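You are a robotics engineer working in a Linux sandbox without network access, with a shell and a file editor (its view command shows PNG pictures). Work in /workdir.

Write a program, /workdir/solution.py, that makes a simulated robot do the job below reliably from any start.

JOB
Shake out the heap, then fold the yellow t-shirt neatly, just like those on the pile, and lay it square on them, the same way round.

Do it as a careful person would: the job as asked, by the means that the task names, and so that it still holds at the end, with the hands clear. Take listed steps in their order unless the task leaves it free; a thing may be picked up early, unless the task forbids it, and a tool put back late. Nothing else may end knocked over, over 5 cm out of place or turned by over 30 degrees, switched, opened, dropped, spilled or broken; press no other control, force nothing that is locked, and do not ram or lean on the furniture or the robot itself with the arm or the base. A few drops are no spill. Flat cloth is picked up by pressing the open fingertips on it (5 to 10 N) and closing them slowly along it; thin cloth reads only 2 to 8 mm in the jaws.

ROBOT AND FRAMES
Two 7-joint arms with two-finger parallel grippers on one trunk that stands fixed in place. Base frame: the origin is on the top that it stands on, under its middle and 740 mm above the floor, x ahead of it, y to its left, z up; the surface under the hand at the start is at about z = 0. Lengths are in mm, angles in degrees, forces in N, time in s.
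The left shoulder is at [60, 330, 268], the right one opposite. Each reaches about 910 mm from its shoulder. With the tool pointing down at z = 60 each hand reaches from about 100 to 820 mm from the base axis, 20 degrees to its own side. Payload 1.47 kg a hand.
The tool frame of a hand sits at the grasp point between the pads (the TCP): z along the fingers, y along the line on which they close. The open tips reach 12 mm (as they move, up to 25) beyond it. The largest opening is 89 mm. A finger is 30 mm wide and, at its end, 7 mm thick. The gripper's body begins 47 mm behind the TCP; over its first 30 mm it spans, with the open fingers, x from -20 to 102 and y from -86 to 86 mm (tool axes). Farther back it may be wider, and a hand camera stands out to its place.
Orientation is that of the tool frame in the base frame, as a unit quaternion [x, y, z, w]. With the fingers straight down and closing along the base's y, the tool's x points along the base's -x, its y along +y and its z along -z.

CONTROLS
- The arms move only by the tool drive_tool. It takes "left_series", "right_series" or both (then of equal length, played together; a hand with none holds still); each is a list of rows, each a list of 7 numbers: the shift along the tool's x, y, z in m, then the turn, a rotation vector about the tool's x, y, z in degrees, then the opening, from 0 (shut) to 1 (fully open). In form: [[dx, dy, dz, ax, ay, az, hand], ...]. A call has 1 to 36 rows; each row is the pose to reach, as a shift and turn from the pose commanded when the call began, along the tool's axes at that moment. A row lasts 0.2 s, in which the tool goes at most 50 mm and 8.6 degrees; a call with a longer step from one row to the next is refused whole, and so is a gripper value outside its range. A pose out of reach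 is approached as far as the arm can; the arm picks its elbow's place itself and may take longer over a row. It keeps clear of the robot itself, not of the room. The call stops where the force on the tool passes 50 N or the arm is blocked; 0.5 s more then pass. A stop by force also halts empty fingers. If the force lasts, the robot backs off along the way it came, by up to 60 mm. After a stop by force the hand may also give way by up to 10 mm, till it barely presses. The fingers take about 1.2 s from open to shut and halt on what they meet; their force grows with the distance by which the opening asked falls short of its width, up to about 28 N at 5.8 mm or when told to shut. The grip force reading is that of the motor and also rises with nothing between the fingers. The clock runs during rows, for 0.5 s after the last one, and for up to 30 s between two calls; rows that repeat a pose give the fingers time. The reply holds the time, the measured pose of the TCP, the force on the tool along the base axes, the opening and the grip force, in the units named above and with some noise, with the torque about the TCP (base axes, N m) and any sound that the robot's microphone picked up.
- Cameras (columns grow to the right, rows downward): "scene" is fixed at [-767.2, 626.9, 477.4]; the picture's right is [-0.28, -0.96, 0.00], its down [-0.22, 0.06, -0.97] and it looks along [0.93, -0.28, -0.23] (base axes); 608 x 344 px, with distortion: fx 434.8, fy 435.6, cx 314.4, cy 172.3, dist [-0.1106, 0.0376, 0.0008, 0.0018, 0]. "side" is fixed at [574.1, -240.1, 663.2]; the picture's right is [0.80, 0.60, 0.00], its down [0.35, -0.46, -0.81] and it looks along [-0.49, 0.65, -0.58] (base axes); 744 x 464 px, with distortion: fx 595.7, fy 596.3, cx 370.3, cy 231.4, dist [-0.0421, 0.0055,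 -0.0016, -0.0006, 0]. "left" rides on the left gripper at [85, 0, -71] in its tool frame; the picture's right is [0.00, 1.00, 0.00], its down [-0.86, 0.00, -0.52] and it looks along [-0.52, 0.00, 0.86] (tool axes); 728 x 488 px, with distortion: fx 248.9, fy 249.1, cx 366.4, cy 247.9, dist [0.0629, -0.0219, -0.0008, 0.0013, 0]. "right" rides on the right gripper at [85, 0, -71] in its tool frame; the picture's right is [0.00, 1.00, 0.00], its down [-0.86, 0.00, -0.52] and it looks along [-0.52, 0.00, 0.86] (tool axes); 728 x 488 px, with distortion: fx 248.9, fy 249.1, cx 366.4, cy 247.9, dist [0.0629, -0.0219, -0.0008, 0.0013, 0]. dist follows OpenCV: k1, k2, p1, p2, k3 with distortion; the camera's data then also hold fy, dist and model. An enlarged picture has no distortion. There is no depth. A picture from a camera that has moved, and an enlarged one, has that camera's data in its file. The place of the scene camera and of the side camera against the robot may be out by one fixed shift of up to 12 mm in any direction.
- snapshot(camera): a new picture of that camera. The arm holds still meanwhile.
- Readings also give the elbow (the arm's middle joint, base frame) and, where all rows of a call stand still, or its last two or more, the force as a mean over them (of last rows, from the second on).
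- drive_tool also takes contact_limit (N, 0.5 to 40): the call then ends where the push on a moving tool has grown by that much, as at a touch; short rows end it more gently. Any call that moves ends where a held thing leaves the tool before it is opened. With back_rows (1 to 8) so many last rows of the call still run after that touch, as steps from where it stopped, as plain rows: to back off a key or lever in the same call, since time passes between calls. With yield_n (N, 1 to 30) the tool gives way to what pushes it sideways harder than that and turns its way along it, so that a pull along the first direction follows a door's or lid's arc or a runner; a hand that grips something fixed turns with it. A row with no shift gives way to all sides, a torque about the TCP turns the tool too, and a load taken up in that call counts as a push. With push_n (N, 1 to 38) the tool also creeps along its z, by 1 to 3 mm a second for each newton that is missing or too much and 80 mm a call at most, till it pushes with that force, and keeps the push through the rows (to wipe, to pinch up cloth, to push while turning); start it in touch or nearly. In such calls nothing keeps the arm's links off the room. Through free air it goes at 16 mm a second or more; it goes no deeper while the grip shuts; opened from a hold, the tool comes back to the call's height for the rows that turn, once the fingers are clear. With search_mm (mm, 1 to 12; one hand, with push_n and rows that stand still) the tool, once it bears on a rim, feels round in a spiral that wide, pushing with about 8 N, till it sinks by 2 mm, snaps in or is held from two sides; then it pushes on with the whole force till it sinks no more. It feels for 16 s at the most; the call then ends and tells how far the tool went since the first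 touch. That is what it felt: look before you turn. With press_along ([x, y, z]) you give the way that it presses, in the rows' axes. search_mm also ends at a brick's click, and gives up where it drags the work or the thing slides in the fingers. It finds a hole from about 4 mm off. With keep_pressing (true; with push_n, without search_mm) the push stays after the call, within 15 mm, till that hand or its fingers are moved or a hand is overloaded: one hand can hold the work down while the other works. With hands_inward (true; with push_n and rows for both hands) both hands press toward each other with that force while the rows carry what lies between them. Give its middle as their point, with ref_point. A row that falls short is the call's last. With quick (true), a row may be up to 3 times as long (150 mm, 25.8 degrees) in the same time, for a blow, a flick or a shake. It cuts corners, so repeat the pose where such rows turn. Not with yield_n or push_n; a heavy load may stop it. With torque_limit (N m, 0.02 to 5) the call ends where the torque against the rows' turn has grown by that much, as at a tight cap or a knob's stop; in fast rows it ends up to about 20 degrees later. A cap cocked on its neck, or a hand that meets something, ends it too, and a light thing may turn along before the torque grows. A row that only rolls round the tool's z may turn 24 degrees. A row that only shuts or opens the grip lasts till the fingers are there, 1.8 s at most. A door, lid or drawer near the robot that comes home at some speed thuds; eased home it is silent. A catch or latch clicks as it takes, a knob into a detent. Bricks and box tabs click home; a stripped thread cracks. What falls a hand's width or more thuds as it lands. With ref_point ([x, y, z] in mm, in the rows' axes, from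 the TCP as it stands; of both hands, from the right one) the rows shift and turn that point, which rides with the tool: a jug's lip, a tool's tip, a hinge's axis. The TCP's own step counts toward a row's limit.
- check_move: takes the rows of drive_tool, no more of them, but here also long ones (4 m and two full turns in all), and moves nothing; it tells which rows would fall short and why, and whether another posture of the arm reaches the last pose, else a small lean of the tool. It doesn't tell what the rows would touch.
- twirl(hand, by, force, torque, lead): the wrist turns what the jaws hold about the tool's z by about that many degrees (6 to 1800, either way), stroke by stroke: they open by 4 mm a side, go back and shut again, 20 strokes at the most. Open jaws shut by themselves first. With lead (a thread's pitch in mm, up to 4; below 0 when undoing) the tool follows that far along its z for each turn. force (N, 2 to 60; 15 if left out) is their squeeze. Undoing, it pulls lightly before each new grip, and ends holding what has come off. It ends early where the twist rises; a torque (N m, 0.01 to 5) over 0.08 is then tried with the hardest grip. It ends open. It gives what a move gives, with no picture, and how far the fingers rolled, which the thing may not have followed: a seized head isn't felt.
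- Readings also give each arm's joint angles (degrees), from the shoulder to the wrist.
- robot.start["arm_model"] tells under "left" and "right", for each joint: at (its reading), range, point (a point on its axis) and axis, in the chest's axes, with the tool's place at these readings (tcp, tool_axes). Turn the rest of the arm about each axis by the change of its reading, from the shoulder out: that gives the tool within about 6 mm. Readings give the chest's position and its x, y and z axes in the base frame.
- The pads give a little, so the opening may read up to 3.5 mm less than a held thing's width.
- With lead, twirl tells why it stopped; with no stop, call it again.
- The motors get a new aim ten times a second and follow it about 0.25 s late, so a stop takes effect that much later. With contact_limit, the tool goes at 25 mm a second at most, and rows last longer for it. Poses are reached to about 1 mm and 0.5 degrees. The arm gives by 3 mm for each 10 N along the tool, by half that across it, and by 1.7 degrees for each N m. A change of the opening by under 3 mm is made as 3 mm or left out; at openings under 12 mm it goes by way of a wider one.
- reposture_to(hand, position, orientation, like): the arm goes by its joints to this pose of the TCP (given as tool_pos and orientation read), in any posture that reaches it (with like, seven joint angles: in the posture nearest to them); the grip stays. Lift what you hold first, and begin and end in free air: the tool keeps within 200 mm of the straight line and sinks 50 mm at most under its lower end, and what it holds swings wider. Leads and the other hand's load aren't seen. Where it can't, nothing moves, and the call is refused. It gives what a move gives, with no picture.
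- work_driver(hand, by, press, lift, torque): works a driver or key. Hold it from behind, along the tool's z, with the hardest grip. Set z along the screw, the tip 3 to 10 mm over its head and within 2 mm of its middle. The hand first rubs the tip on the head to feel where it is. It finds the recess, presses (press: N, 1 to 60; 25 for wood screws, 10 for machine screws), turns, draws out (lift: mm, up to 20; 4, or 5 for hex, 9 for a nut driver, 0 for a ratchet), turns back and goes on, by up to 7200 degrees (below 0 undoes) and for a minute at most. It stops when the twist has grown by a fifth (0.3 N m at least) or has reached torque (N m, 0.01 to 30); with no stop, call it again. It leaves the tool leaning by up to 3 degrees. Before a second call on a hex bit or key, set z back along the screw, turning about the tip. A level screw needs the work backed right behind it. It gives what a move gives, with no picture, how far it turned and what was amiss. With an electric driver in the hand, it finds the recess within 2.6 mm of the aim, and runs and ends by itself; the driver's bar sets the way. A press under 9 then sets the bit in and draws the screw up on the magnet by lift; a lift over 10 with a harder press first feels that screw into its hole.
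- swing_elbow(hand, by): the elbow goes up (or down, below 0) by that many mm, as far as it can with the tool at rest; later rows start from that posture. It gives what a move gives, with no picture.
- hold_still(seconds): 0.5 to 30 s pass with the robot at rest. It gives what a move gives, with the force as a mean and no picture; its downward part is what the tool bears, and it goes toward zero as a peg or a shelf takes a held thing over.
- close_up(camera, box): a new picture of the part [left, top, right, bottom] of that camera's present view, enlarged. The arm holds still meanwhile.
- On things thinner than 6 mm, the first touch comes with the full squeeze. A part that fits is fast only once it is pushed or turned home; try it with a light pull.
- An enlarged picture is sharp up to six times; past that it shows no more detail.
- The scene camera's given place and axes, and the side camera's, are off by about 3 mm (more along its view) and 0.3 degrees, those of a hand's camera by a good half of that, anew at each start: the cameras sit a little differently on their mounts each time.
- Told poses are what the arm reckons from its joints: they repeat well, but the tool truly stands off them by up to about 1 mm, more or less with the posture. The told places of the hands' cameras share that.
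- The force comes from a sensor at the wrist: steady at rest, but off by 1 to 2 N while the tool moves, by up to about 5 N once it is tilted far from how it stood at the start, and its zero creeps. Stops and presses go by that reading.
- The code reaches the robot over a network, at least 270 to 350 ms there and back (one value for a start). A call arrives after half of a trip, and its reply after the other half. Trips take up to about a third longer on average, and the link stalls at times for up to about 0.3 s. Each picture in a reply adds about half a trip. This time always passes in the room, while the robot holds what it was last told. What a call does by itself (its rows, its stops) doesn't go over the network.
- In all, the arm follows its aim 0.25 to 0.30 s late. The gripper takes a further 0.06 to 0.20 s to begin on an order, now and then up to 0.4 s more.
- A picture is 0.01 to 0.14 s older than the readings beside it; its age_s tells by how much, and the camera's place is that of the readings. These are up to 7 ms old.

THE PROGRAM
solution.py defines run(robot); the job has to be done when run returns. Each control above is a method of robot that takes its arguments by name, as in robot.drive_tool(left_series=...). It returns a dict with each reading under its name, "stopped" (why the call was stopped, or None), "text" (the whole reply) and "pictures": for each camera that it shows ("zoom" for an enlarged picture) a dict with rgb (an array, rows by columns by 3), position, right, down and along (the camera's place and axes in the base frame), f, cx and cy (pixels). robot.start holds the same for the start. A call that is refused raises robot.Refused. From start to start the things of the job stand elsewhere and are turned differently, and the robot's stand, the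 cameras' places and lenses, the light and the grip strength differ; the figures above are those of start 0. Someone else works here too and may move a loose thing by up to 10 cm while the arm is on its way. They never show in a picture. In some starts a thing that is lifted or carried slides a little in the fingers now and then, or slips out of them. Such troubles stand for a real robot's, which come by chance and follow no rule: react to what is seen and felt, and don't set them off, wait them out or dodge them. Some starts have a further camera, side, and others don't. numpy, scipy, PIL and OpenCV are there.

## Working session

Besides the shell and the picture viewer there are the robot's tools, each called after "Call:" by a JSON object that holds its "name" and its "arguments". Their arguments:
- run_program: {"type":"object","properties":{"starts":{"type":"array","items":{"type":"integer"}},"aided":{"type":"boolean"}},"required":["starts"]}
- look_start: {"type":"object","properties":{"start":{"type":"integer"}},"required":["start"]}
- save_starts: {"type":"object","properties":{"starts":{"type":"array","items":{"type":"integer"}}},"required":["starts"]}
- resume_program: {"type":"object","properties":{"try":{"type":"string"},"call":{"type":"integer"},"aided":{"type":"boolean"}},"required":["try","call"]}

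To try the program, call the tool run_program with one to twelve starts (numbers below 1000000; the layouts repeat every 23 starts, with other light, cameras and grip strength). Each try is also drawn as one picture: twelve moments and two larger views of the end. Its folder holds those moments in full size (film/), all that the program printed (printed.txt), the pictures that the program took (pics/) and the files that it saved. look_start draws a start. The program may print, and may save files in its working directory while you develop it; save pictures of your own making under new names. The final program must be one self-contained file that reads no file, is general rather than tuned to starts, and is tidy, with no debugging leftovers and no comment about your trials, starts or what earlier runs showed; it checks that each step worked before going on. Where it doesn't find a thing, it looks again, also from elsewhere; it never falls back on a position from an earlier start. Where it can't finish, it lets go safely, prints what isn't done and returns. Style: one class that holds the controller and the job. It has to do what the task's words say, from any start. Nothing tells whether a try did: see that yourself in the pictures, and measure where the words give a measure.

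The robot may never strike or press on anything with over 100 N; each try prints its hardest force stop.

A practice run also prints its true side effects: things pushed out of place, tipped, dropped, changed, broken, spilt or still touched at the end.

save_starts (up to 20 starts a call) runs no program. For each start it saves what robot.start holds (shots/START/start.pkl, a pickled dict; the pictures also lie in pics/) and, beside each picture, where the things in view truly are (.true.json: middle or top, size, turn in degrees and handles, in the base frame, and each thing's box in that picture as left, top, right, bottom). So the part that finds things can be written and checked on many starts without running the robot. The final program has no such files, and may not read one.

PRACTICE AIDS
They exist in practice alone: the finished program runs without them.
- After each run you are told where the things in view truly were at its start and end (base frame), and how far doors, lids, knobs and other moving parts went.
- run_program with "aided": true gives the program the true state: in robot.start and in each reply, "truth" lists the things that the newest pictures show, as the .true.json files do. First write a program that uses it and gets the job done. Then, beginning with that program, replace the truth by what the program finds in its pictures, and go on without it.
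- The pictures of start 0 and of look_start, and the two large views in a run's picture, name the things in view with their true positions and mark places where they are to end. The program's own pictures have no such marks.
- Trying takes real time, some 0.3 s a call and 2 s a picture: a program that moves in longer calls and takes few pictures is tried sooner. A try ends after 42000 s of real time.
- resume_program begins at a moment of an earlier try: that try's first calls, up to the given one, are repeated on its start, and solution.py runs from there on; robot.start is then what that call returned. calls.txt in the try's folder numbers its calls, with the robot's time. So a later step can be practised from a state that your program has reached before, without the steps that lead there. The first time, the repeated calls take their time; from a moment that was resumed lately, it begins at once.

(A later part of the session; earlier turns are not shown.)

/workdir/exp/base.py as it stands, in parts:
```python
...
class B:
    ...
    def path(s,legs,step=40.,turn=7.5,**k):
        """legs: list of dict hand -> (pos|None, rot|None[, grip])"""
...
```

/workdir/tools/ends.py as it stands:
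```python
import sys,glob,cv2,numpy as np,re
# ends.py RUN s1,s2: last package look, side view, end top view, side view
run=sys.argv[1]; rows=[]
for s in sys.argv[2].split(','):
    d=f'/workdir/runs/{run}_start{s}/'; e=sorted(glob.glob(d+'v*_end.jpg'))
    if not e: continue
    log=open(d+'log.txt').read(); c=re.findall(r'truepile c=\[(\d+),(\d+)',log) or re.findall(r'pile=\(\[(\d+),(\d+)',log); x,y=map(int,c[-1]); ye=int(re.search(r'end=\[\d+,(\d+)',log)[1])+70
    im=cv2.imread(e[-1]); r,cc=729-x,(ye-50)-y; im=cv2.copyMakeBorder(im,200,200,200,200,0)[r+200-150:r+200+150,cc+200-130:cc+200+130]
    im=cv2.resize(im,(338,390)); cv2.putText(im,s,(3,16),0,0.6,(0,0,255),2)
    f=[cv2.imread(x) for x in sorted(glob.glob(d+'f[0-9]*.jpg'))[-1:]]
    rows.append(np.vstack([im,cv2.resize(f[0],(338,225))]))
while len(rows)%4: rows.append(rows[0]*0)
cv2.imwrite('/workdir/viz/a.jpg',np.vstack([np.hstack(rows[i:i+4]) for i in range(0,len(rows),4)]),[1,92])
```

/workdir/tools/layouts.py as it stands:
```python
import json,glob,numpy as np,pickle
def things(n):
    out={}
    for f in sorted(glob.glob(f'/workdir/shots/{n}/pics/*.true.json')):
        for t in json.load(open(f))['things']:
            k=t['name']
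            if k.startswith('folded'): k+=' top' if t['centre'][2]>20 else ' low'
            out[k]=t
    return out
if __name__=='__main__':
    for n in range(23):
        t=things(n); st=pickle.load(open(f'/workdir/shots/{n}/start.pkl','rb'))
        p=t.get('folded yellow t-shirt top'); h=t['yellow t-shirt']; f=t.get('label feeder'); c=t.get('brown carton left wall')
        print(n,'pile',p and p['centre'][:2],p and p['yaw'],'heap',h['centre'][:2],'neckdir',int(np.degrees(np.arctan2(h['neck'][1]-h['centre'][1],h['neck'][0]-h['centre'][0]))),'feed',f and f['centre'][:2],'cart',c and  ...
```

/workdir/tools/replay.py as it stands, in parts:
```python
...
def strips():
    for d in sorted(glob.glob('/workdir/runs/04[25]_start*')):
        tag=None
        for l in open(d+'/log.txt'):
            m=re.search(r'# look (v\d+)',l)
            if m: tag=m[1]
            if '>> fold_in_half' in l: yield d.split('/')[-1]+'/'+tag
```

```bash
cd /workdir; sed -i "s#/workdir/runs/04\[25\]_start\*#/workdir/runs/0[45][5-9]_start*#" tools/replay.py; python3 tools/chain.py stack 2>&1 | cut -c1-220; python3 tools/chain.py stack 048_start123 v | head -24 | cut -c1-160; python3 - <<'E'
import sys; sys.path.insert(0,'/workdir/tools')
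from layouts import things
t=things(8)
for k,v in t.items(): print(k,{a:b for a,b in v.items() if a in('centre','size','yaw','top_z')})
E
```

```text
45  1 742 stack [-1,-1] apart  26 hands  53 elbow 253 j2 -39 room   6 own 151 re 254-414 lean 15 p 15 | room   3 own 192 re 371-628 lean 46 p 16
45 11 533 stack [0,0] apart  28 hands  62 elbow   9 j2 -58 room   7 own  89 re 185-372 lean 21 p 17 | room  19 own 192 re 278-587 lean 15 p 15
45 13 630 stack [9,29] apart  28 hands  54 elbow 143 j2 -53 room   2 own 150 re 206-382 lean 15 p 15 | room   0 own 192 re 371-627 lean 24 p 24
45 16 580 stack [9,9] apart  29 hands  44 elbow  76 j2 -52 room   7 own 127 re 188-382 lean 18 p 15 | room  -3 own 172 re 296-627 lean 51 p 51 no room for the right arm['[375,213,15]', '[437,28,20]']
45 16 580 stack [5,5] apart  41 hands  48 elbow  65 j2 -52 room   4 own 123 re 186-382 lean 15 p 15 | room   6 own 192 re 371-625 lean 20 p 15
45 20 533 stack [2,2] apart  38 hands  54 elbow  20 j2 -51 room   3 own 115 re 186-383 lean 15 p 15 | room   7 own 192 re 300-599 lean 25 p 25
45 21 536 stack [5,5] apart  32 hands  42 elbow   9 j2 -45 room   8 own 141 re 188-394 lean 15 p 15 | room  18 own 192 re 359-604 lean 15 p 15
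45 22 734 stack [1,1] apart  28 hands  71 elbow 244 j2 -41 room   7 own 143 re 252-410 lean 15 p 15 | room   5 own 192 re 371-629 lean 43 p 34
46 69 735 stack [9,9] apart  30 hands  71 elbow 254 j2 -40 room   6 own 133 re 203-411 lean 15 p 15 | room  10 own 192 re 371-628 lean 45 p 22
46 71 635 stack [8,28] apart  26 hands  53 elbow 156 j2 -51 room   5 own 149 re 201-385 lean 18 p 15 | room   3 own 192 re 371-628 lean 26 p 26
46 71 635 stack [5,5] apart  28 hands  43 elbow 157 j2 -51 room   7 own 145 re 191-385 lean 20 p 15 | room  -1 own 192 re 355-627 lean 39 p 39 no room for the right arm['[372,285,15]', '[426,108,21]']
46 72 537 stack [-5,-5] apart  29 hands  39 elbow  36 j2 -58 room   9 own  85 re 186-372 lean 15 p 15 | room  34 own 192 re 363-603 lean 15 p 15
46 73 738 stack [-4,-4] apart  44 hands  45 elbow 236 j2 -35 room   7 own 180 re 276-422 lean 15 p 15 | room   8 own 192 re 371-628 lean 57 p 24
46 75 738 stack [-2,-2] apart  44 hands  44 elbow 198 j2 -28 room   5 own 195 re 269-442 lean 20 p 15 | room   8 own 192 re 371-639 lean 69 p 15
46 75 738 stack [1,1] apart  36 hands  36 elbow 203 j2 -28 room   2 own 172 re 243-442 lean 16 p 15 | room   8 own 192 re 371-639 lean 69 p 16
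46 76 631 stack [6,26] apart  45 hands  52 elbow 146 j2 -38 room   7 own 176 re 230-413 lean 15 p 15 | room   1 own 192 re 371-628 lean 32 p 26
46 78 533 stack [1,1] apart  47 hands  47 elbow  13 j2 -50 room   7 own 113 re 198-384 lean 15 p 15 | room   5 own 192 re 360-612 lean 15 p 15
46 79 732 stack [8,8] apart  14 hands  41 elbow 248 j2 -40 room   3 own 134 re 238-413 lean 15 p 15 | room  -4 own 192 re 371-630 lean 60 p 52 no room for the right arm['[389,369,15]', '[442,201,20]']
46 79 732 stack [-3,-3] apart   6 hands  37 elbow 240 j2 -40 room   5 own 135 re 228-413 lean 18 p 15 | room   5 own 192 re 371-630 lean 69 p 15
46 81 533 stack [-5,-5] apart  37 hands  37 elbow   4 j2 -42 room   7 own 126 re 189-401 lean 16 p 15 | room  32 own 192 re 333-626 lean 15 p 15
46 83 585 stack [4,4] apart  28 hands  37 elbow  76 j2 -59 room   3 own 127 re 192-372 lean 16 p 15 | room   8 own 192 re 348-624 lean 22 p 22
46 88 529 stack [2,2] apart  32 hands  32 elbow  27 j2 -42 room   7 own 137 re 208-400 lean 15 p 15 | room  13 own 192 re 371-623 lean 20 p 15
48 116 734 stack [0,0] apart  28 hands  53 elbow 246 j2 -40 room   9 own 138 re 256-413 lean 15 p 15 | room   4 own 192 re 371-628 lean 45 p 30
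48 121 737 stack [3,3] apart  39 hands  39 elbow 199 j2 -28 room   4 own 182 re 252-442 lean 18 p 15 | room   3 own 192 re 371-639 lean 69 p 10
48 123 632 stack [7,7] apart  26 hands  45 elbow 136 j2 -54 room   2 own 143 re 190-381 lean 15 p 15 | room  -2 own 192 re 328-628 lean 45 p 45 no room for the right arm['[364,253,15]', '[428,83,22]']
48 130 532 stack [8,28] apart  49 hands  49 elbow   6 j2 -50 room  15 own 108 re 196-384 lean 15 p 15 | room   4 own 192 re 280-601 lean 24 p 24
48 131 587 stack [3,3] apart  35 hands  35 elbow  88 j2 -52 room   2 own 129 re 202-383 lean 15 p 15 | room  16 own 192 re 371-628 lean 22 p 15
48 132 734 stack [-2,-2] apart  28 hands  28 elbow 219 j2 -31 room   7 own 175 re 246-434 lean 15 p 15 | room   7 own 192 re 371-639 lean 68 p 15
48 133 537 stack [2,2] apart  31 hands  44 elbow  40 j2 -59 room   6 own  91 re 185-370 lean 15 p 15 | room   4 own 192 re 299-581 lean 33 p 33
48 135 533 stack [2,2] apart  36 hands  36 elbow  18 j2 -51 room  11 own 113 re 200-382 lean 15 p 15 | room   6 own 192 re 345-607 lean 15 p 14
48 136 533 stack [-2,-2] apart  29 hands  30 elbow  22 j2 -45 room   7 own 140 re 214-394 lean 15 p 15 | room  25 own 192 re 359-626 lean 15 p 15
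48 123 632 stack [7,7] apart  26 hands  45 elbow 136 j2 -54 room   2 own 143 re 190-381 lean 15 p 15 | room  -2 own 192 re 328-628 lean 45 p 45 no room for the 
   repo 297 602 [244,462,380] 12>-0 rm82 el273 own171 re381 [350,-300,300] 0>-90 rm257 el419 own192 re371
   repo 411 411 [364,253,190] 15>-69 rm194 el136 own163 re269 [350,-300,300] 0>-90 rm257 el419 own192 re371
   repo 46 46 [364,253,190] 15>-69 rm194 el136 own163 re269 [428,83,190] 15>111 rm102 el423 own365 re482
   row 85 85 [364,253,158] 15>-69 rm174 el140 own158 re250 [428,83,158] 15>111 rm78 el418 own364 re471
   row 85 85 [364,253,127] 15>-69 rm146 el145 own156 re233 [428,83,127] 15>111 rm48 el411 own365 re462
   row 85 85 [364,253,95] 15>-69 rm118 el152 own157 re219 [428,83,95] 15>111 rm20 el403 own360 re456
   row 85 85 [364,253,82] 15>-69 rm107 el156 own159 re215 [428,83,83] 17>85 rm11 el410 own331 re423
   row 86 86 [364,253,68] 15>-69 rm96 el160 own160 re211 [428,83,71] 21>67 rm7 el412 own302 re393
   row 88 88 [364,253,55] 15>-69 rm86 el165 own158 re208 [428,83,58] 26>56 rm6 el410 own273 re367
   row 90 90 [364,253,41] 15>-69 rm77 el170 own156 re206 [428,83,46] 32>49 rm-2 el403 own246 re346
   row 92 92 [364,253,28] 15>-69 rm63 el175 own156 re204 [428,83,34] 39>44 rm-2 el388 own222 re333
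   row 94 94 [364,253,15] 15>-69 rm50 el171 own156 re204 [428,83,22] 45>40 rm4 el367 own203 re328
   push 137 137 [364,253,15] 15>-69 rm56 el171 own156 re204 [428,83,22] 45>40 rm14 el367 own203 re328
   push 99 99 [371,234,15] 15>-69 rm56 el171 own167 re213 [421,102,22] 45>40 rm25 el365 own212 re338
   row 97 97 [372,234,21] 15>-69 rm63 el173 own168 re213 [421,102,28] 40>42 rm21 el379 own226 re342
   row 95 95 [372,234,28] 15>-69 rm70 el174 own169 re214 [422,102,34] 35>46 rm18 el390 own242 re351
   row 94 94 [373,234,35] 15>-69 rm77 el175 own170 re215 [422,103,40] 31>50 rm17 el397 own261 re363
   row 92 92 [374,235,42] 15>-69 rm84 el173 own171 re217 [423,103,46] 26>56 rm18 el401 own281 re379
   row 91 91 [374,235,49] 15>-69 rm91 el170 own172 re218 [424,103,52] 22>64 rm22 el402 own302 re397
   row 90 90 [375,235,56] 15>-69 rm98 el167 own173 re220 [424,104,58] 18>75 rm27 el400 own323 re418
   row 90 90 [375,235,63] 15>-69 rm104 el165 own175 re222 [425,104,64] 16>91 rm33 el396 own345 re441
   row 89 89 [376,235,70] 15>-69 rm111 el162 own176 re224 [425,104,70] 15>111 rm37 el389 own366 re464
   row 89 89 [378,236,89] 15>-69 rm130 el157 own176 re232 [427,105,89] 15>111 rm49 el394 own370 re469
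yellow t-shirt {'centre': [315.0, 195.0, 28.0], 'top_z': 73.0}
address label {'centre': [495.0, -10.0, 75.0], 'size': [76.0, 114.0, 0.0], 'yaw': -90.0}
label feeder {'centre': [521.0, -10.0, 38.0], 'size': [120.0, 118.0, 75.0], 'yaw': -90.0}
folded yellow t-shirt top {'centre': [246.0, 481.0, 31.0], 'size': [189.0, 229.0, 21.0], 'yaw': -94.0}
folded yellow t-shirt low {'centre': [251.0, 477.0, 10.0], 'size': [189.0, 229.0, 21.0], 'yaw': -94.0}
brown carton left top flap {'centre': [382.0, -175.0, 8.0]}
brown carton front top flap {'centre': [386.0, -205.0, 2.0]}
brown carton left wall {'centre': [295.0, -175.0, 8.0]}
brown carton {'centre': [295.0, -205.0, 2.0], 'size': [220.0, 101.0, 4.0], 'yaw': -90.0}
```

```bash
cd /workdir; cat tools/folds.py; ls runs/048_start116/ | tr '\n' ' '; grep "# edges\|# strip\|# flat\|# placed\|# package\|# floor" runs/048_start116/log.txt | tail -8 | cut -c1-260; python3 - <<'E'
import cv2,numpy as np,glob
d='/workdir/runs/048_start116/'
fs=sorted(glob.glob(d+'v*.jpg'))[-5:]
ims=[cv2.resize(cv2.imread(f),(548,472)) for f in fs]+[cv2.resize(np.vstack([cv2.imread(d+'f01.jpg'),cv2.imread(d+'f02.jpg')]),(548,472))]
cv2.imwrite('/workdir/viz/a.jpg',np.vstack([np.hstack(ims[:3]),np.hstack(ims[3:])]))
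E
```

```text
import sys,re,cv2,glob,numpy as np
# folds.py RUN s1,s2 width: per fold attempt a row: flat, right, left, package
run=sys.argv[1]; w=int(sys.argv[3]); rows=[]; per=int(sys.argv[4]) if len(sys.argv)>4 else 1
for s in sys.argv[2].split(','):
    s,_,only=s.partition(':'); d=f'/workdir/runs/{run}_start{s}/'; look=None; groups=[]; state=0
    for l in open(d+'log.txt'):
        m=re.search(r'# look (v\d+_look)',l)
        if m:
            look=m[1]
            if state: groups[-1].append(look)
        if '# flat' in l and state: state=0; groups[-1].pop()
        if '>> fold_side' in l and not state: groups.append([look]); state=1
    for k,g in enumerate(groups):
        if only and str(k) not in only: continue
        ims=[]
        for t in g[:4]:
            im=cv2.convertScaleAbs(cv2.resize(cv2.imread(d+t+'.jpg')[30:570,130:610],(w,w*9//8),interpolation=cv2.INTER_AREA),alpha=1.15); cv2.putText(im,f'{s}/{t[1:3]}',(2,14),0,0.5,(0,0,200),1); ims.append(im)
        while len(ims)<4: ims.append(ims[0]*0)
        rows.append(np.hstack(ims))
while len(rows)%per: rows.append(rows[0]*0)
cv2.imwrite('/workdir/viz/a.jpg',np.vstack([np.hstack(rows[i:i+per]) for i in range(0,len(rows),per)]),[1,92])
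calls.txt f01.jpg f02.jpg film film.png log.txt pics printed.txt solution.py v01_pile.jpg v02_look.jpg v02_look.pkl v03_look.jpg v03_look.pkl v04_look.jpg v04_look.pkl v05_look.jpg v05_look.pkl v06_look.jpg v06_look.pkl v07_look.jpg v07_look.pkl v08_look.jpg v08_look.pkl v09_look.jpg v09_look.pkl v10_look.jpg v10_look.pkl v11_look.jpg v11_look.pkl v12_end.jpg [103 270s r3551] # flat frame=[217,255,11] length=421.1 size=0.2 hem=0.1 sides=0.2 neck=0.3 collar=0.1 skew=0.2 slope=0.1 sleeves=0.9 creases=0.5
[117 302s r3892] # edges side=-1.0 edge=[81,79,79,80,82,85,86,87,87,87,86,85,82,77]
[131 334s r4260] # edges side=1.0 edge=[97,97,97,96,96,97,97,97,95,93,91,88,89,91]
[131 334s r4260] # strip low=1.3 high=432.9 left=[96,97,96,96,97,97,97,94,93,88,89,92] right=[-88,-83,-84,-84,-87,-88,-89,-89,-87,-86,-83,-76]
[136 342s r4362] # floor z=7.2
[156 398s r5073] # package frame=[443,296,10] size=[234,193] mark=[-11,-6,-3] length=0.6 width=0.6 jut=0.1 fill=0.5 middle=0.3 turn=0.2
[180 451s r6057] # floor z=17.9
[186 470s r6407] # placed jut=[-6,10,4,16] shift=[-5,7] turn=-0.5
```

View /workdir/viz/a.jpg

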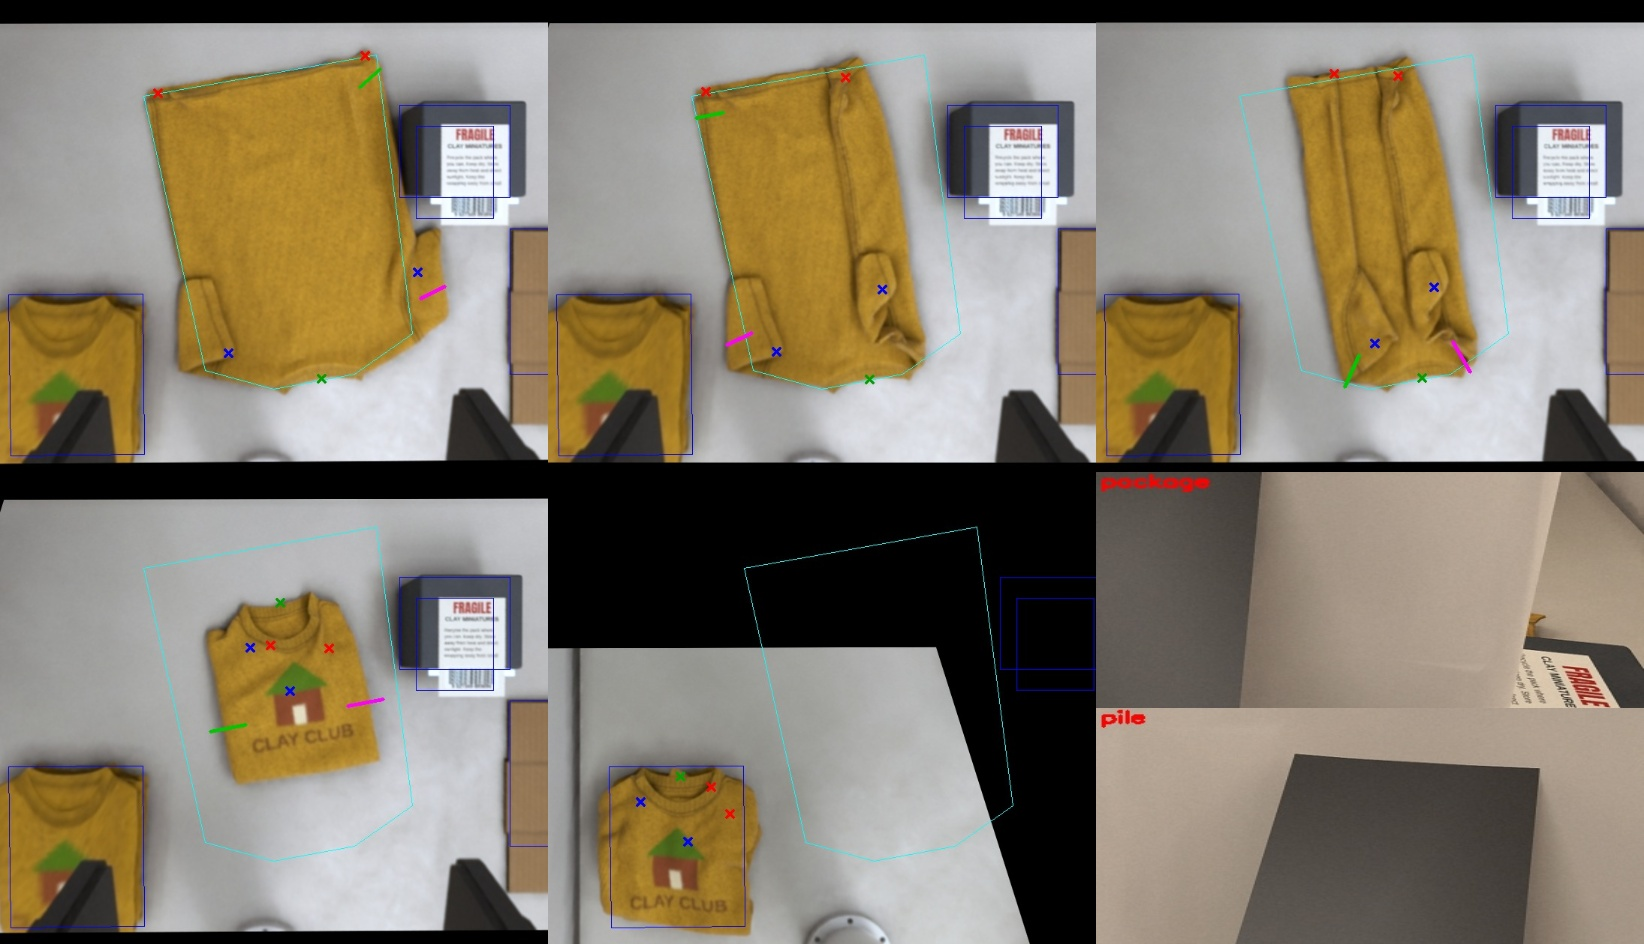

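```bash
cd /workdir; for d in runs/04[68]_start*; do if grep -q "# placed" $d/log.txt; then echo ${d#runs/} $(grep -o "survey end=\[[0-9,]*\] pile=(\[[-0-9,]*\] \[[0-9,]*\] [0-9.]*" $d/log.txt | cut -d' ' -f4-) $(grep -o "size=\[[0-9,]*\]" $d/log.txt | tail -1) $(grep -o "placed.*" $d/log.txt|tail -1) $(grep -o "truth own.*" $d/log.txt|tail -1|cut -d' ' -f5); python3 - $d <<'E'
import sys,re,numpy as np
l=[x for x in open(sys.argv[1]+'/log.txt') if '# strip' in x][-1]
a,b=[np.array(eval(x)) for x in re.findall(r'=(\[[-\d,]+\])',l)]; print('     strip',(a-b).tolist())
E
fi; done; python3 tools/ends.py 048 116,121,131,132,133,135,136
```

```text
046_start71 [107,89] 36.6 size=[219,189] placed jut=[2,5,0,6] shift=[-2,4] turn=0.1 top=76.0
     strip [176, 186, 192, 187, 188, 189, 188, 186, 184, 179, 174, 174]
046_start73 [107,89] 39.3 size=[231,187] placed jut=[2,5,3,2] shift=[0,-3] turn=1.5 top=71.0
     strip [178, 182, 179, 179, 181, 183, 185, 186, 185, 185, 189, 193]
046_start78 [107,89] 36.7 size=[204,189] placed jut=[1,20,-10,10] shift=[3,2] turn=2.8 top=78.0
     strip [175, 176, 172, 174, 177, 179, 179, 179, 176, 175, 170, 165]
046_start79 [108,90] 33.3 size=[234,178] placed jut=[12,-3,-1,13] shift=[3,-9] turn=6.2 top=75.0
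     strip [173, 173, 172, 170, 174, 175, 175, 174, 173, 171, 169, 167]
046_start81 [108,89] 36.3 size=[230,180] placed jut=[4,11,-2,6] shift=[4,-4] turn=1.0 top=75.0
     strip [171, 172, 173, 175, 178, 181, 181, 178, 176, 173, 172, 163]
046_start83 [107,89] 37.9 size=[226,177] placed jut=[5,0,1,0] shift=[1,2] turn=5.0 top=70.0
     strip [172, 174, 173, 172, 173, 177, 179, 179, 179, 177, 171, 166]
046_start88 [108,89] 33.0 size=[226,170] placed jut=[3,-7,1,3] shift=[0,-1] turn=3.4 top=71.0
     strip [167, 168, 179, 168, 173, 175, 176, 175, 174, 170, 165, 155]
048_start116 [107,89] 36.3 size=[234,193] placed jut=[-6,10,4,16] shift=[-5,7] turn=-0.5 top=80.0
     strip [184, 180, 180, 180, 184, 185, 186, 183, 180, 174, 172, 168]
048_start121 [107,89] 39.4 size=[225,179] placed jut=[9,-4,-2,3] shift=[4,-4] turn=0.8 top=71.0
     strip [172, 174, 174, 174, 177, 181, 186, 185, 182, 180, 174, 168]
048_start131 [108,90] 37.8 size=[217,173] placed jut=[8,0,-5,0] shift=[6,1] turn=4.7 top=78.0
     strip [162, 158, 161, 163, 167, 169, 172, 173, 174, 172, 167, 155]
048_start132 [107,89] 36.0 size=[237,169] placed jut=[3,3,1,-5] shift=[-1,0] turn=0.7 top=75.0
     strip [165, 167, 168, 168, 172, 173, 173, 171, 167, 167, 167, 167]
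048_start133 [108,89] 38.0 size=[221,182] placed jut=[4,-1,-1,2] shift=[2,3] turn=6.3 top=74.0
     strip [170, 169, 170, 172, 174, 177, 178, 180, 181, 181, 178, 171]
048_start135 [108,90] 36.4 size=[228,179] placed jut=[6,4,1,1] shift=[2,1] turn=3.6 top=71.0
     strip [177, 176, 176, 175, 178, 180, 179, 176, 174, 173, 172, 164]
048_start136 [107,89] 37.6 size=[225,175] placed jut=[2,-3,0,-6] shift=[0,2] turn=2.9 top=72.0
     strip [166, 167, 165, 166, 169, 172, 174, 177, 177, 173, 169, 167]
```

View /workdir/viz/a.jpg

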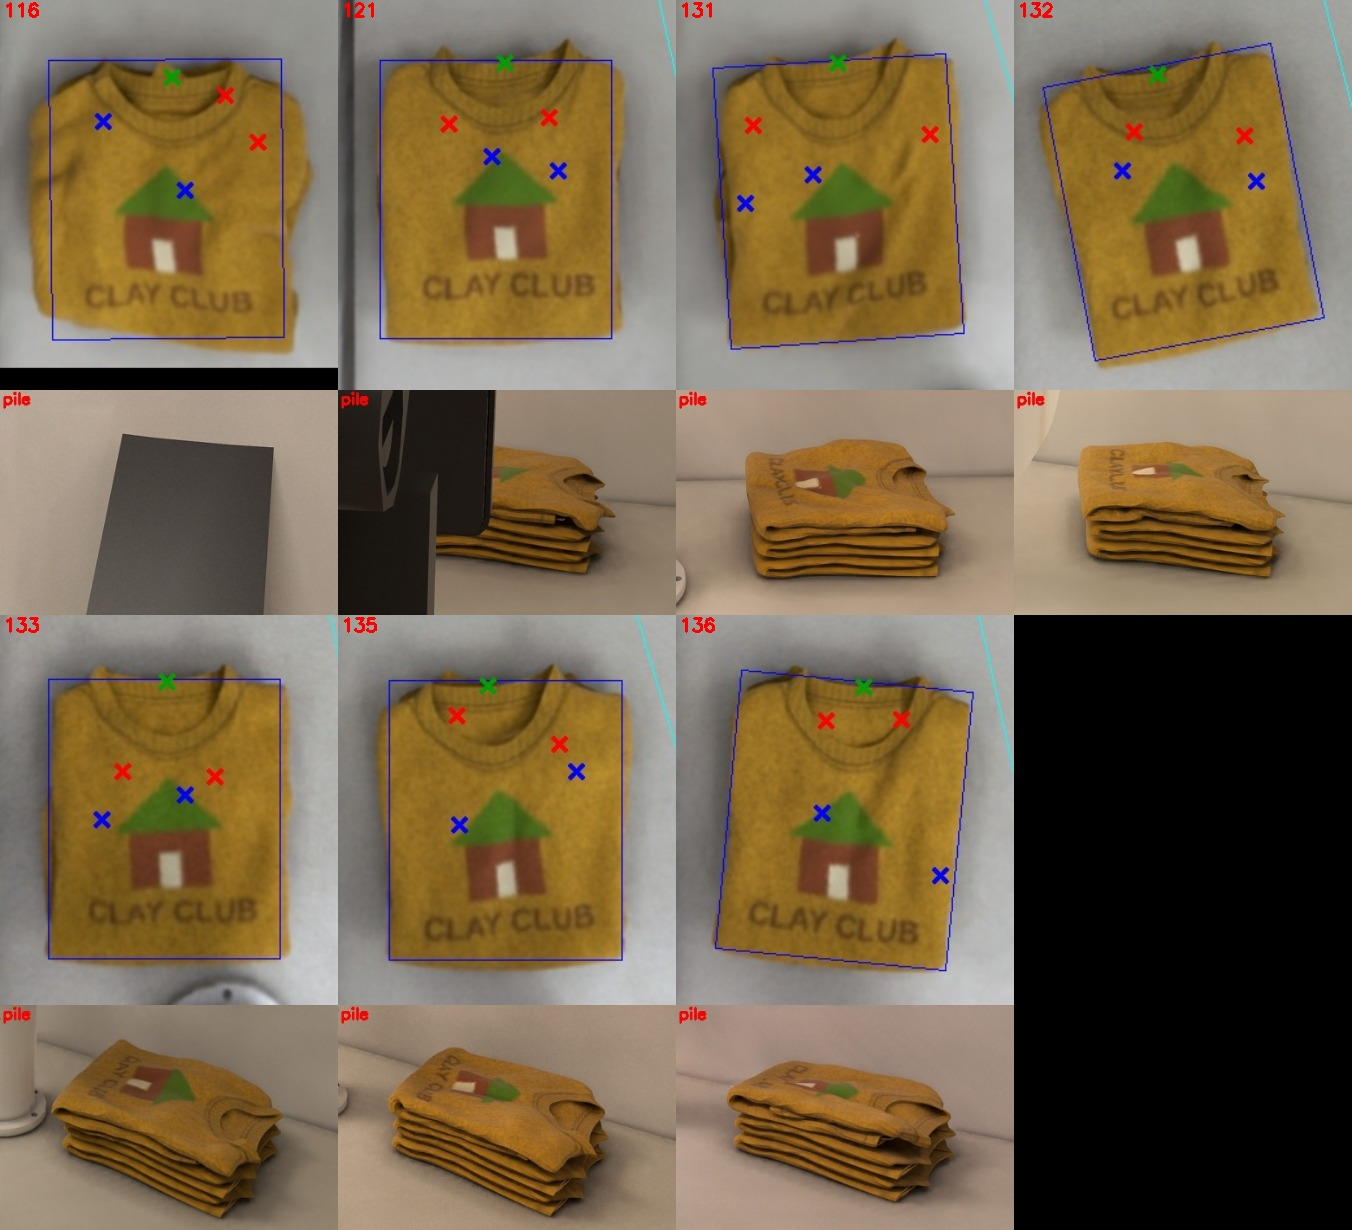

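```bash
cd /workdir; python3 tools/story.py 048 128 260 7; grep "# flat\|hem odds\|>> s" runs/048_start128/log.txt | cut -d']' -f2- | sed 's/ # //' | tr '\n' ' ' | sed 's/flat frame/\nF/g' | cut -c1-230
```

```text
F=[220,211,-8] length=151.7 size=10.5 hem=8.9 sides=4.5 neck=1.1 collar=0.5 skew=26.6 slope=44.3 sleeves=3.9 creases=1.4 >> shake_heap  
F=[230,142,12] length=246.1 size=6.8 hem=6.9 sides=5.5 neck=0.6 collar=1.4 skew=29.1 slope=44.3 sleeves=3.7 creases=1.4 hem odds odds=-5.6 up=0.0 >> shake_by_corner  
F=[224,90,28] length=219.1 size=7.8 hem=10.1 sides=0.8 neck=0.2 collar=1.5 skew=9.9 slope=44.3 sleeves=3.7 creases=1.4 hem odds odds=-4.3 up=0.0 >> shake_by_pair  
F=[311,0,51] length=438.2 size=0.9 hem=8.1 sides=9.9 neck=1.2 collar=1.6 skew=4.7 slope=5.2 sleeves=0.7 creases=1.4 hem odds odds=5.9 up=0.0 >> shake_by_hem  
F=[221,231,3] length=408.1 size=0.3 hem=0.4 sides=0.7 neck=0.0 collar=0.1 skew=0.4 slope=0.6 sleeves=1.0 creases=0.7 hem odds odds=0.6 up=0.0 >> shake_by_pair  
F=[171,135,16] length=405.7 size=0.4 hem=2.6 sides=0.3 neck=0.9 collar=0.1 skew=0.5 slope=0.7 sleeves=1.2 creases=1.4 hem odds odds=-4.9 up=0.0 >> shake_by_pair  
F=[220,277,-7] length=379.2 size=1.4 hem=7.1 sides=3.6 neck=0.6 collar=2.7 skew=2.5 slope=3.3 sleeves=0.8 creases=1.4 hem odds odds=-3.5 up=0.0 >> shake_by_pair  
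F=[266,181,19] length=255.5 size=6.4 hem=3.6 sides=4.1 neck=0.2 collar=8.8 skew=1.8 slope=0.5 sleeves=-0.2 creases=1.4 hem odds odds=-2.8 up=0.0 >> shake_by_pair  
F=[290,0,50] length=431.5 size=0.7 hem=7.9 sides=7.4 neck=2.3 collar=2.1 skew=2.8 slope=5.5 sleeves=1.4 creases=1.4 hem odds odds=7.2 up=1.0 >> swing_round  
F=[252,150,6] length=300.7 size=4.6 hem=6.0 sides=4.6 neck=1.4 collar=0.1 skew=20.1 slope=44.3 sleeves=4.2 creases=1.4 hem odds odds=-2.0 up=0.0 >> shake_by_corner  
F=[446,118,48] length=173.1 size=9.7 hem=8.3 sides=0.9 neck=2.3 collar=0.0 skew=54.7 slope=44.3 sleeves=5.1 creases=1.4 hem odds odds=-9.0 up=0.0 >> shake_by_pair  
F=[267,158,3] length=203.5 size=8.5 hem=4.2 sides=2.0 neck=0.7 collar=7.3 skew=2.1 slope=0.8 sleeves=-0.4 creases=1.4 hem odds odds=0.4 up=0.0 >> shake_by_hem  
F=[235,271,1] length=412.0 size=0.1 hem=1.6 sides=0.6 neck=0.4 collar=2.0 skew=1.3 slope=11.2 sleeves=3.6 creases=1.4 hem odds odds=4.6 up=0.0 >> shake_by_hem  
F=[252,158,14] length=369.3 size=1.8 hem=0.5 sides=0.2 neck=0.1 collar=1.9 skew=3.0 slope=4.5 sleeves=2.2 creases=1.4 hem odds odds=6.5 up=0.0 >> shake_by_corner  
F=[401,109,38] length=267.1 size=5.9 hem=7.7 sides=0.7 neck=2.3 collar=0.8 skew=50.3 slope=44.3 sleeves=4.4 creases=1.4 hem odds odds=-4.7 up=0.0 >> shake_by_corner  
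F=[308,126,28] length=261.1 size=6.2 hem=8.7 sides=0.4 neck=1.0 collar=2.1 skew=12.6 slope=44.3 sleeves=4.0 creases=1.4 hem odds odds=-9.0 up=0.0 >> shake_by_corner  
F=[337,203,12] length=273.2 size=5.7 hem=7.2 sides=1.4 neck=0.2 collar=2.3 skew=5.9 slope=44.3 sleeves=4.0 creases=1.4 hem odds odds=-4.5 up=0.0 >> shake_by_corner  
F=[249,132,24] length=334.1 size=3.2 hem=8.4 sides=1.0 neck=0.4 collar=1.3 skew=17.7 slope=44.3 sleeves=4.2 creases=1.4 hem odds odds=-6.8 up=0.0 >> shake_by_pair  
F=[275,139,14] length=188.3 size=9.1 hem=5.4 sides=2.0 neck=0.4 collar=7.4 skew=1.3 slope=-0.2 sleeves=-0.3 creases=1.4 hem odds odds=-1.4 up=0.0 >> shake_by_corner  
F=[266,165,20] length=276.8 size=5.5 hem=9.5 sides=0.6 neck=1.2 collar=0.0 skew=21.8 slope=44.3 sleeves=3.5 creases=1.4 
```

View /workdir/viz/a.jpg

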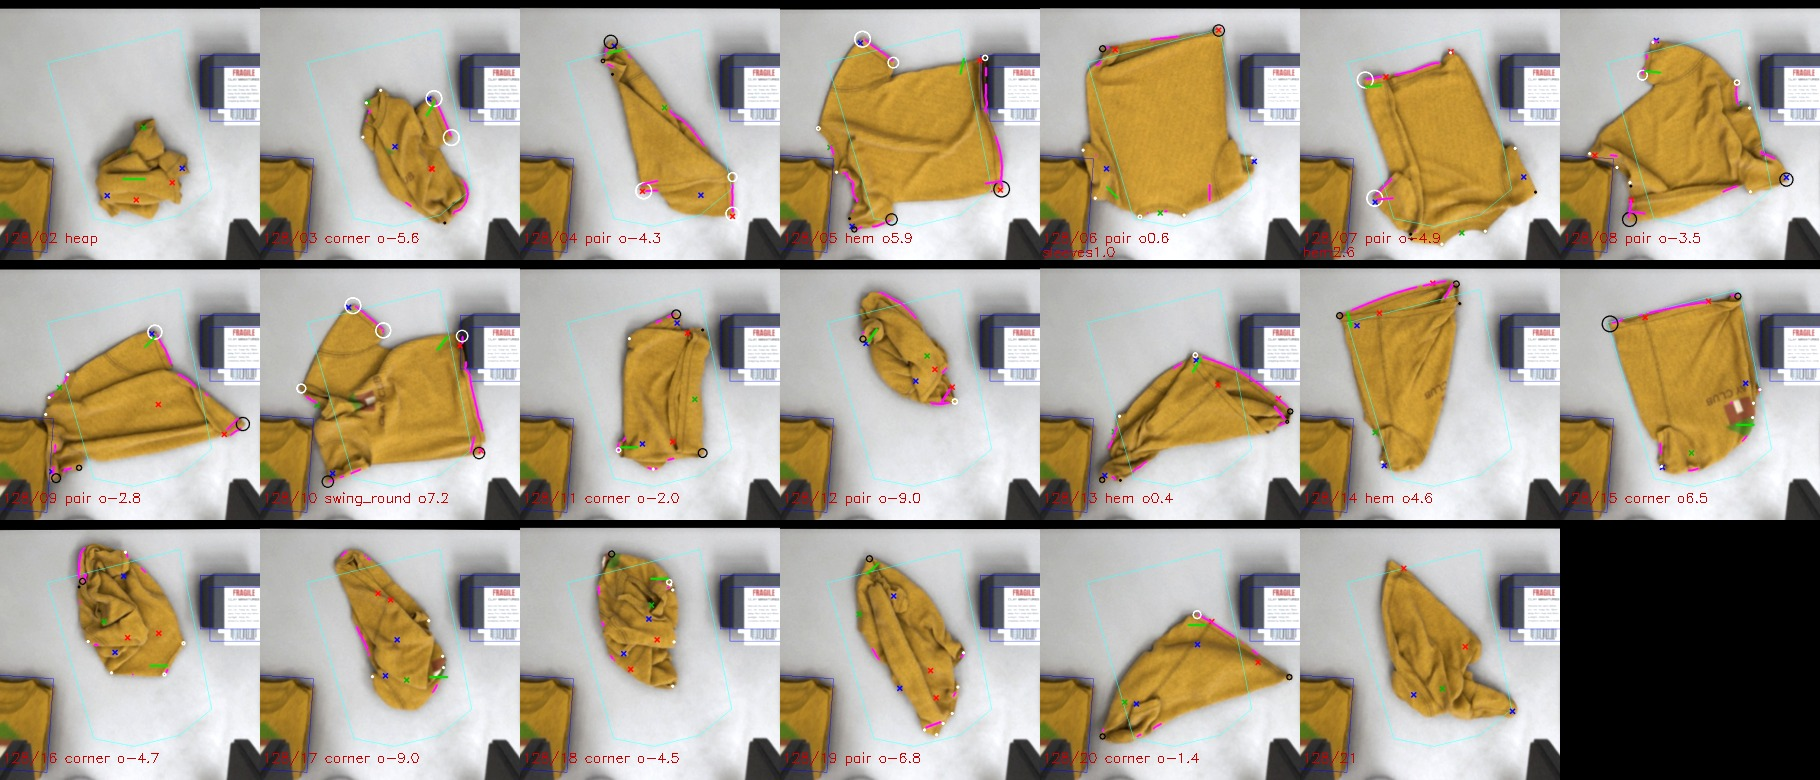

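```bash
cd /workdir; python3 tools/story.py 048 137,126 230 8 2 20; grep -B5 "!! the cloth" runs/048_start137/log.txt | cut -c1-150; grep -B4 "refused" runs/048_start121/log.txt | cut -c1-260; python3 - <<'E'
import cv2
im=cv2.imread('/workdir/viz/a.jpg'); cv2.imwrite('/workdir/viz/a.jpg',im[:690])
E
```

```text
[104 278s r3764]   l[484,415,190]t0 F0 w88.7 r[276,451,190]t40 F1 w88.7 [-11,-6,-1,126,0,60,-22] [64,46,12,72,9,25,4] repos  
[105 280s r3766]   l[483,415,95]t0 F0 w36.0 r[274,451,95]t31 F0 w36.0 [-10,2,-1,134,0,44,-22] [76,55,-2,65,-1,28,16] drive  
[106 285s r3809]   l[484,415,6]t0 F0 w36.0 r[276,451,13]t29 F1 w36.0 [-10,14,-1,137,0,29,-22] [81,66,-8,57,-4,30,23] drive contact_limit 
[107 291s r4026]   l[486,416,4]t0 F9 w4.3 r[279,457,12]t29 F9 w4.9 [-10,15,-1,137,0,28,-22] [80,69,-8,53,-4,30,23] drive push_n 
[108 296s r4186]   l[512,450,456]t0 F0 w4.0 r[549,242,453]t42 F1 w4.0 [-10,7,-6,66,1,107,84] [45,27,9,60,-10,51,-46] drive  
[109 302s r4337]   l[498,530,456]t0 F1 w4.0 r[564,162,453]t42 F0 w0.0 [-16,11,-10,62,2,108,74] [36,14,10,79,-2,45,-55] drive_tool !! the cloth slipped
--
[204 553s r8602]   l[521,324,190]t0 F1 w88.7 r[330,118,191]t0 F0 w88.7 [0,-1,1,120,0,60,46] [56,11,3,106,0,63,14] repos  
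[205 556s r8604]   l[521,324,95]t0 F1 w35.6 r[329,119,95]t0 F0 w36.0 [0,7,1,128,0,45,46] [56,17,3,114,-2,49,15] drive  
[206 560s r8631]   l[521,324,7]t0 F0 w35.6 r[329,118,6]t0 F0 w36.0 [0,18,1,131,0,31,46] [58,27,1,116,-1,37,14] drive contact_limit 
[207 566s r8816]   l[524,324,5]t1 F7 w4.0 r[330,122,4]t1 F8 w3.2 [0,19,0,131,-1,30,46] [58,28,1,116,-1,36,15] drive push_n 
[208 571s r8904]   l[509,486,454]t1 F1 w3.6 r[559,207,452]t38 F0 w3.2 [-10,9,-11,64,2,108,80] [40,26,9,60,-3,57,-52] drive  
[209 576s r9031]   l[499,543,454]t1 F1 w3.6 r[569,151,450]t38 F0 w0.0 [-16,13,-14,59,3,109,72] [34,17,10,73,2,53,-58] drive_tool !! the cloth slipped 
[38 92s r845] # hem odds odds=-9.0 up=0.0
[38 92s r846] # >> shake_by_pair 
[38 92s r846] # pinch g={l:([629,395,0] [0,0] 68.7) r:([226,222,0] [0,0] 23.7)}
[39 95s r848]   l[527,395,190]t0 F1 w88.9 r[350,-300,300]t0 F0 w88.9 [-8,1,0,118,0,61,61] [5,-37,0,134,0,83,5] repos  
[40 95s r849]   l[527,395,190]t0 F1 w88.9 r[350,-300,300]t0 F0 w88.9 [-8,1,0,118,0,61,61] [5,-37,0,134,0,83,5] reposture_to !! reposture_to was refused: it found no way there; nothing moved
[40 95s r849] # setback reposture_to was refused: it found no way there; nothing moved 
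```

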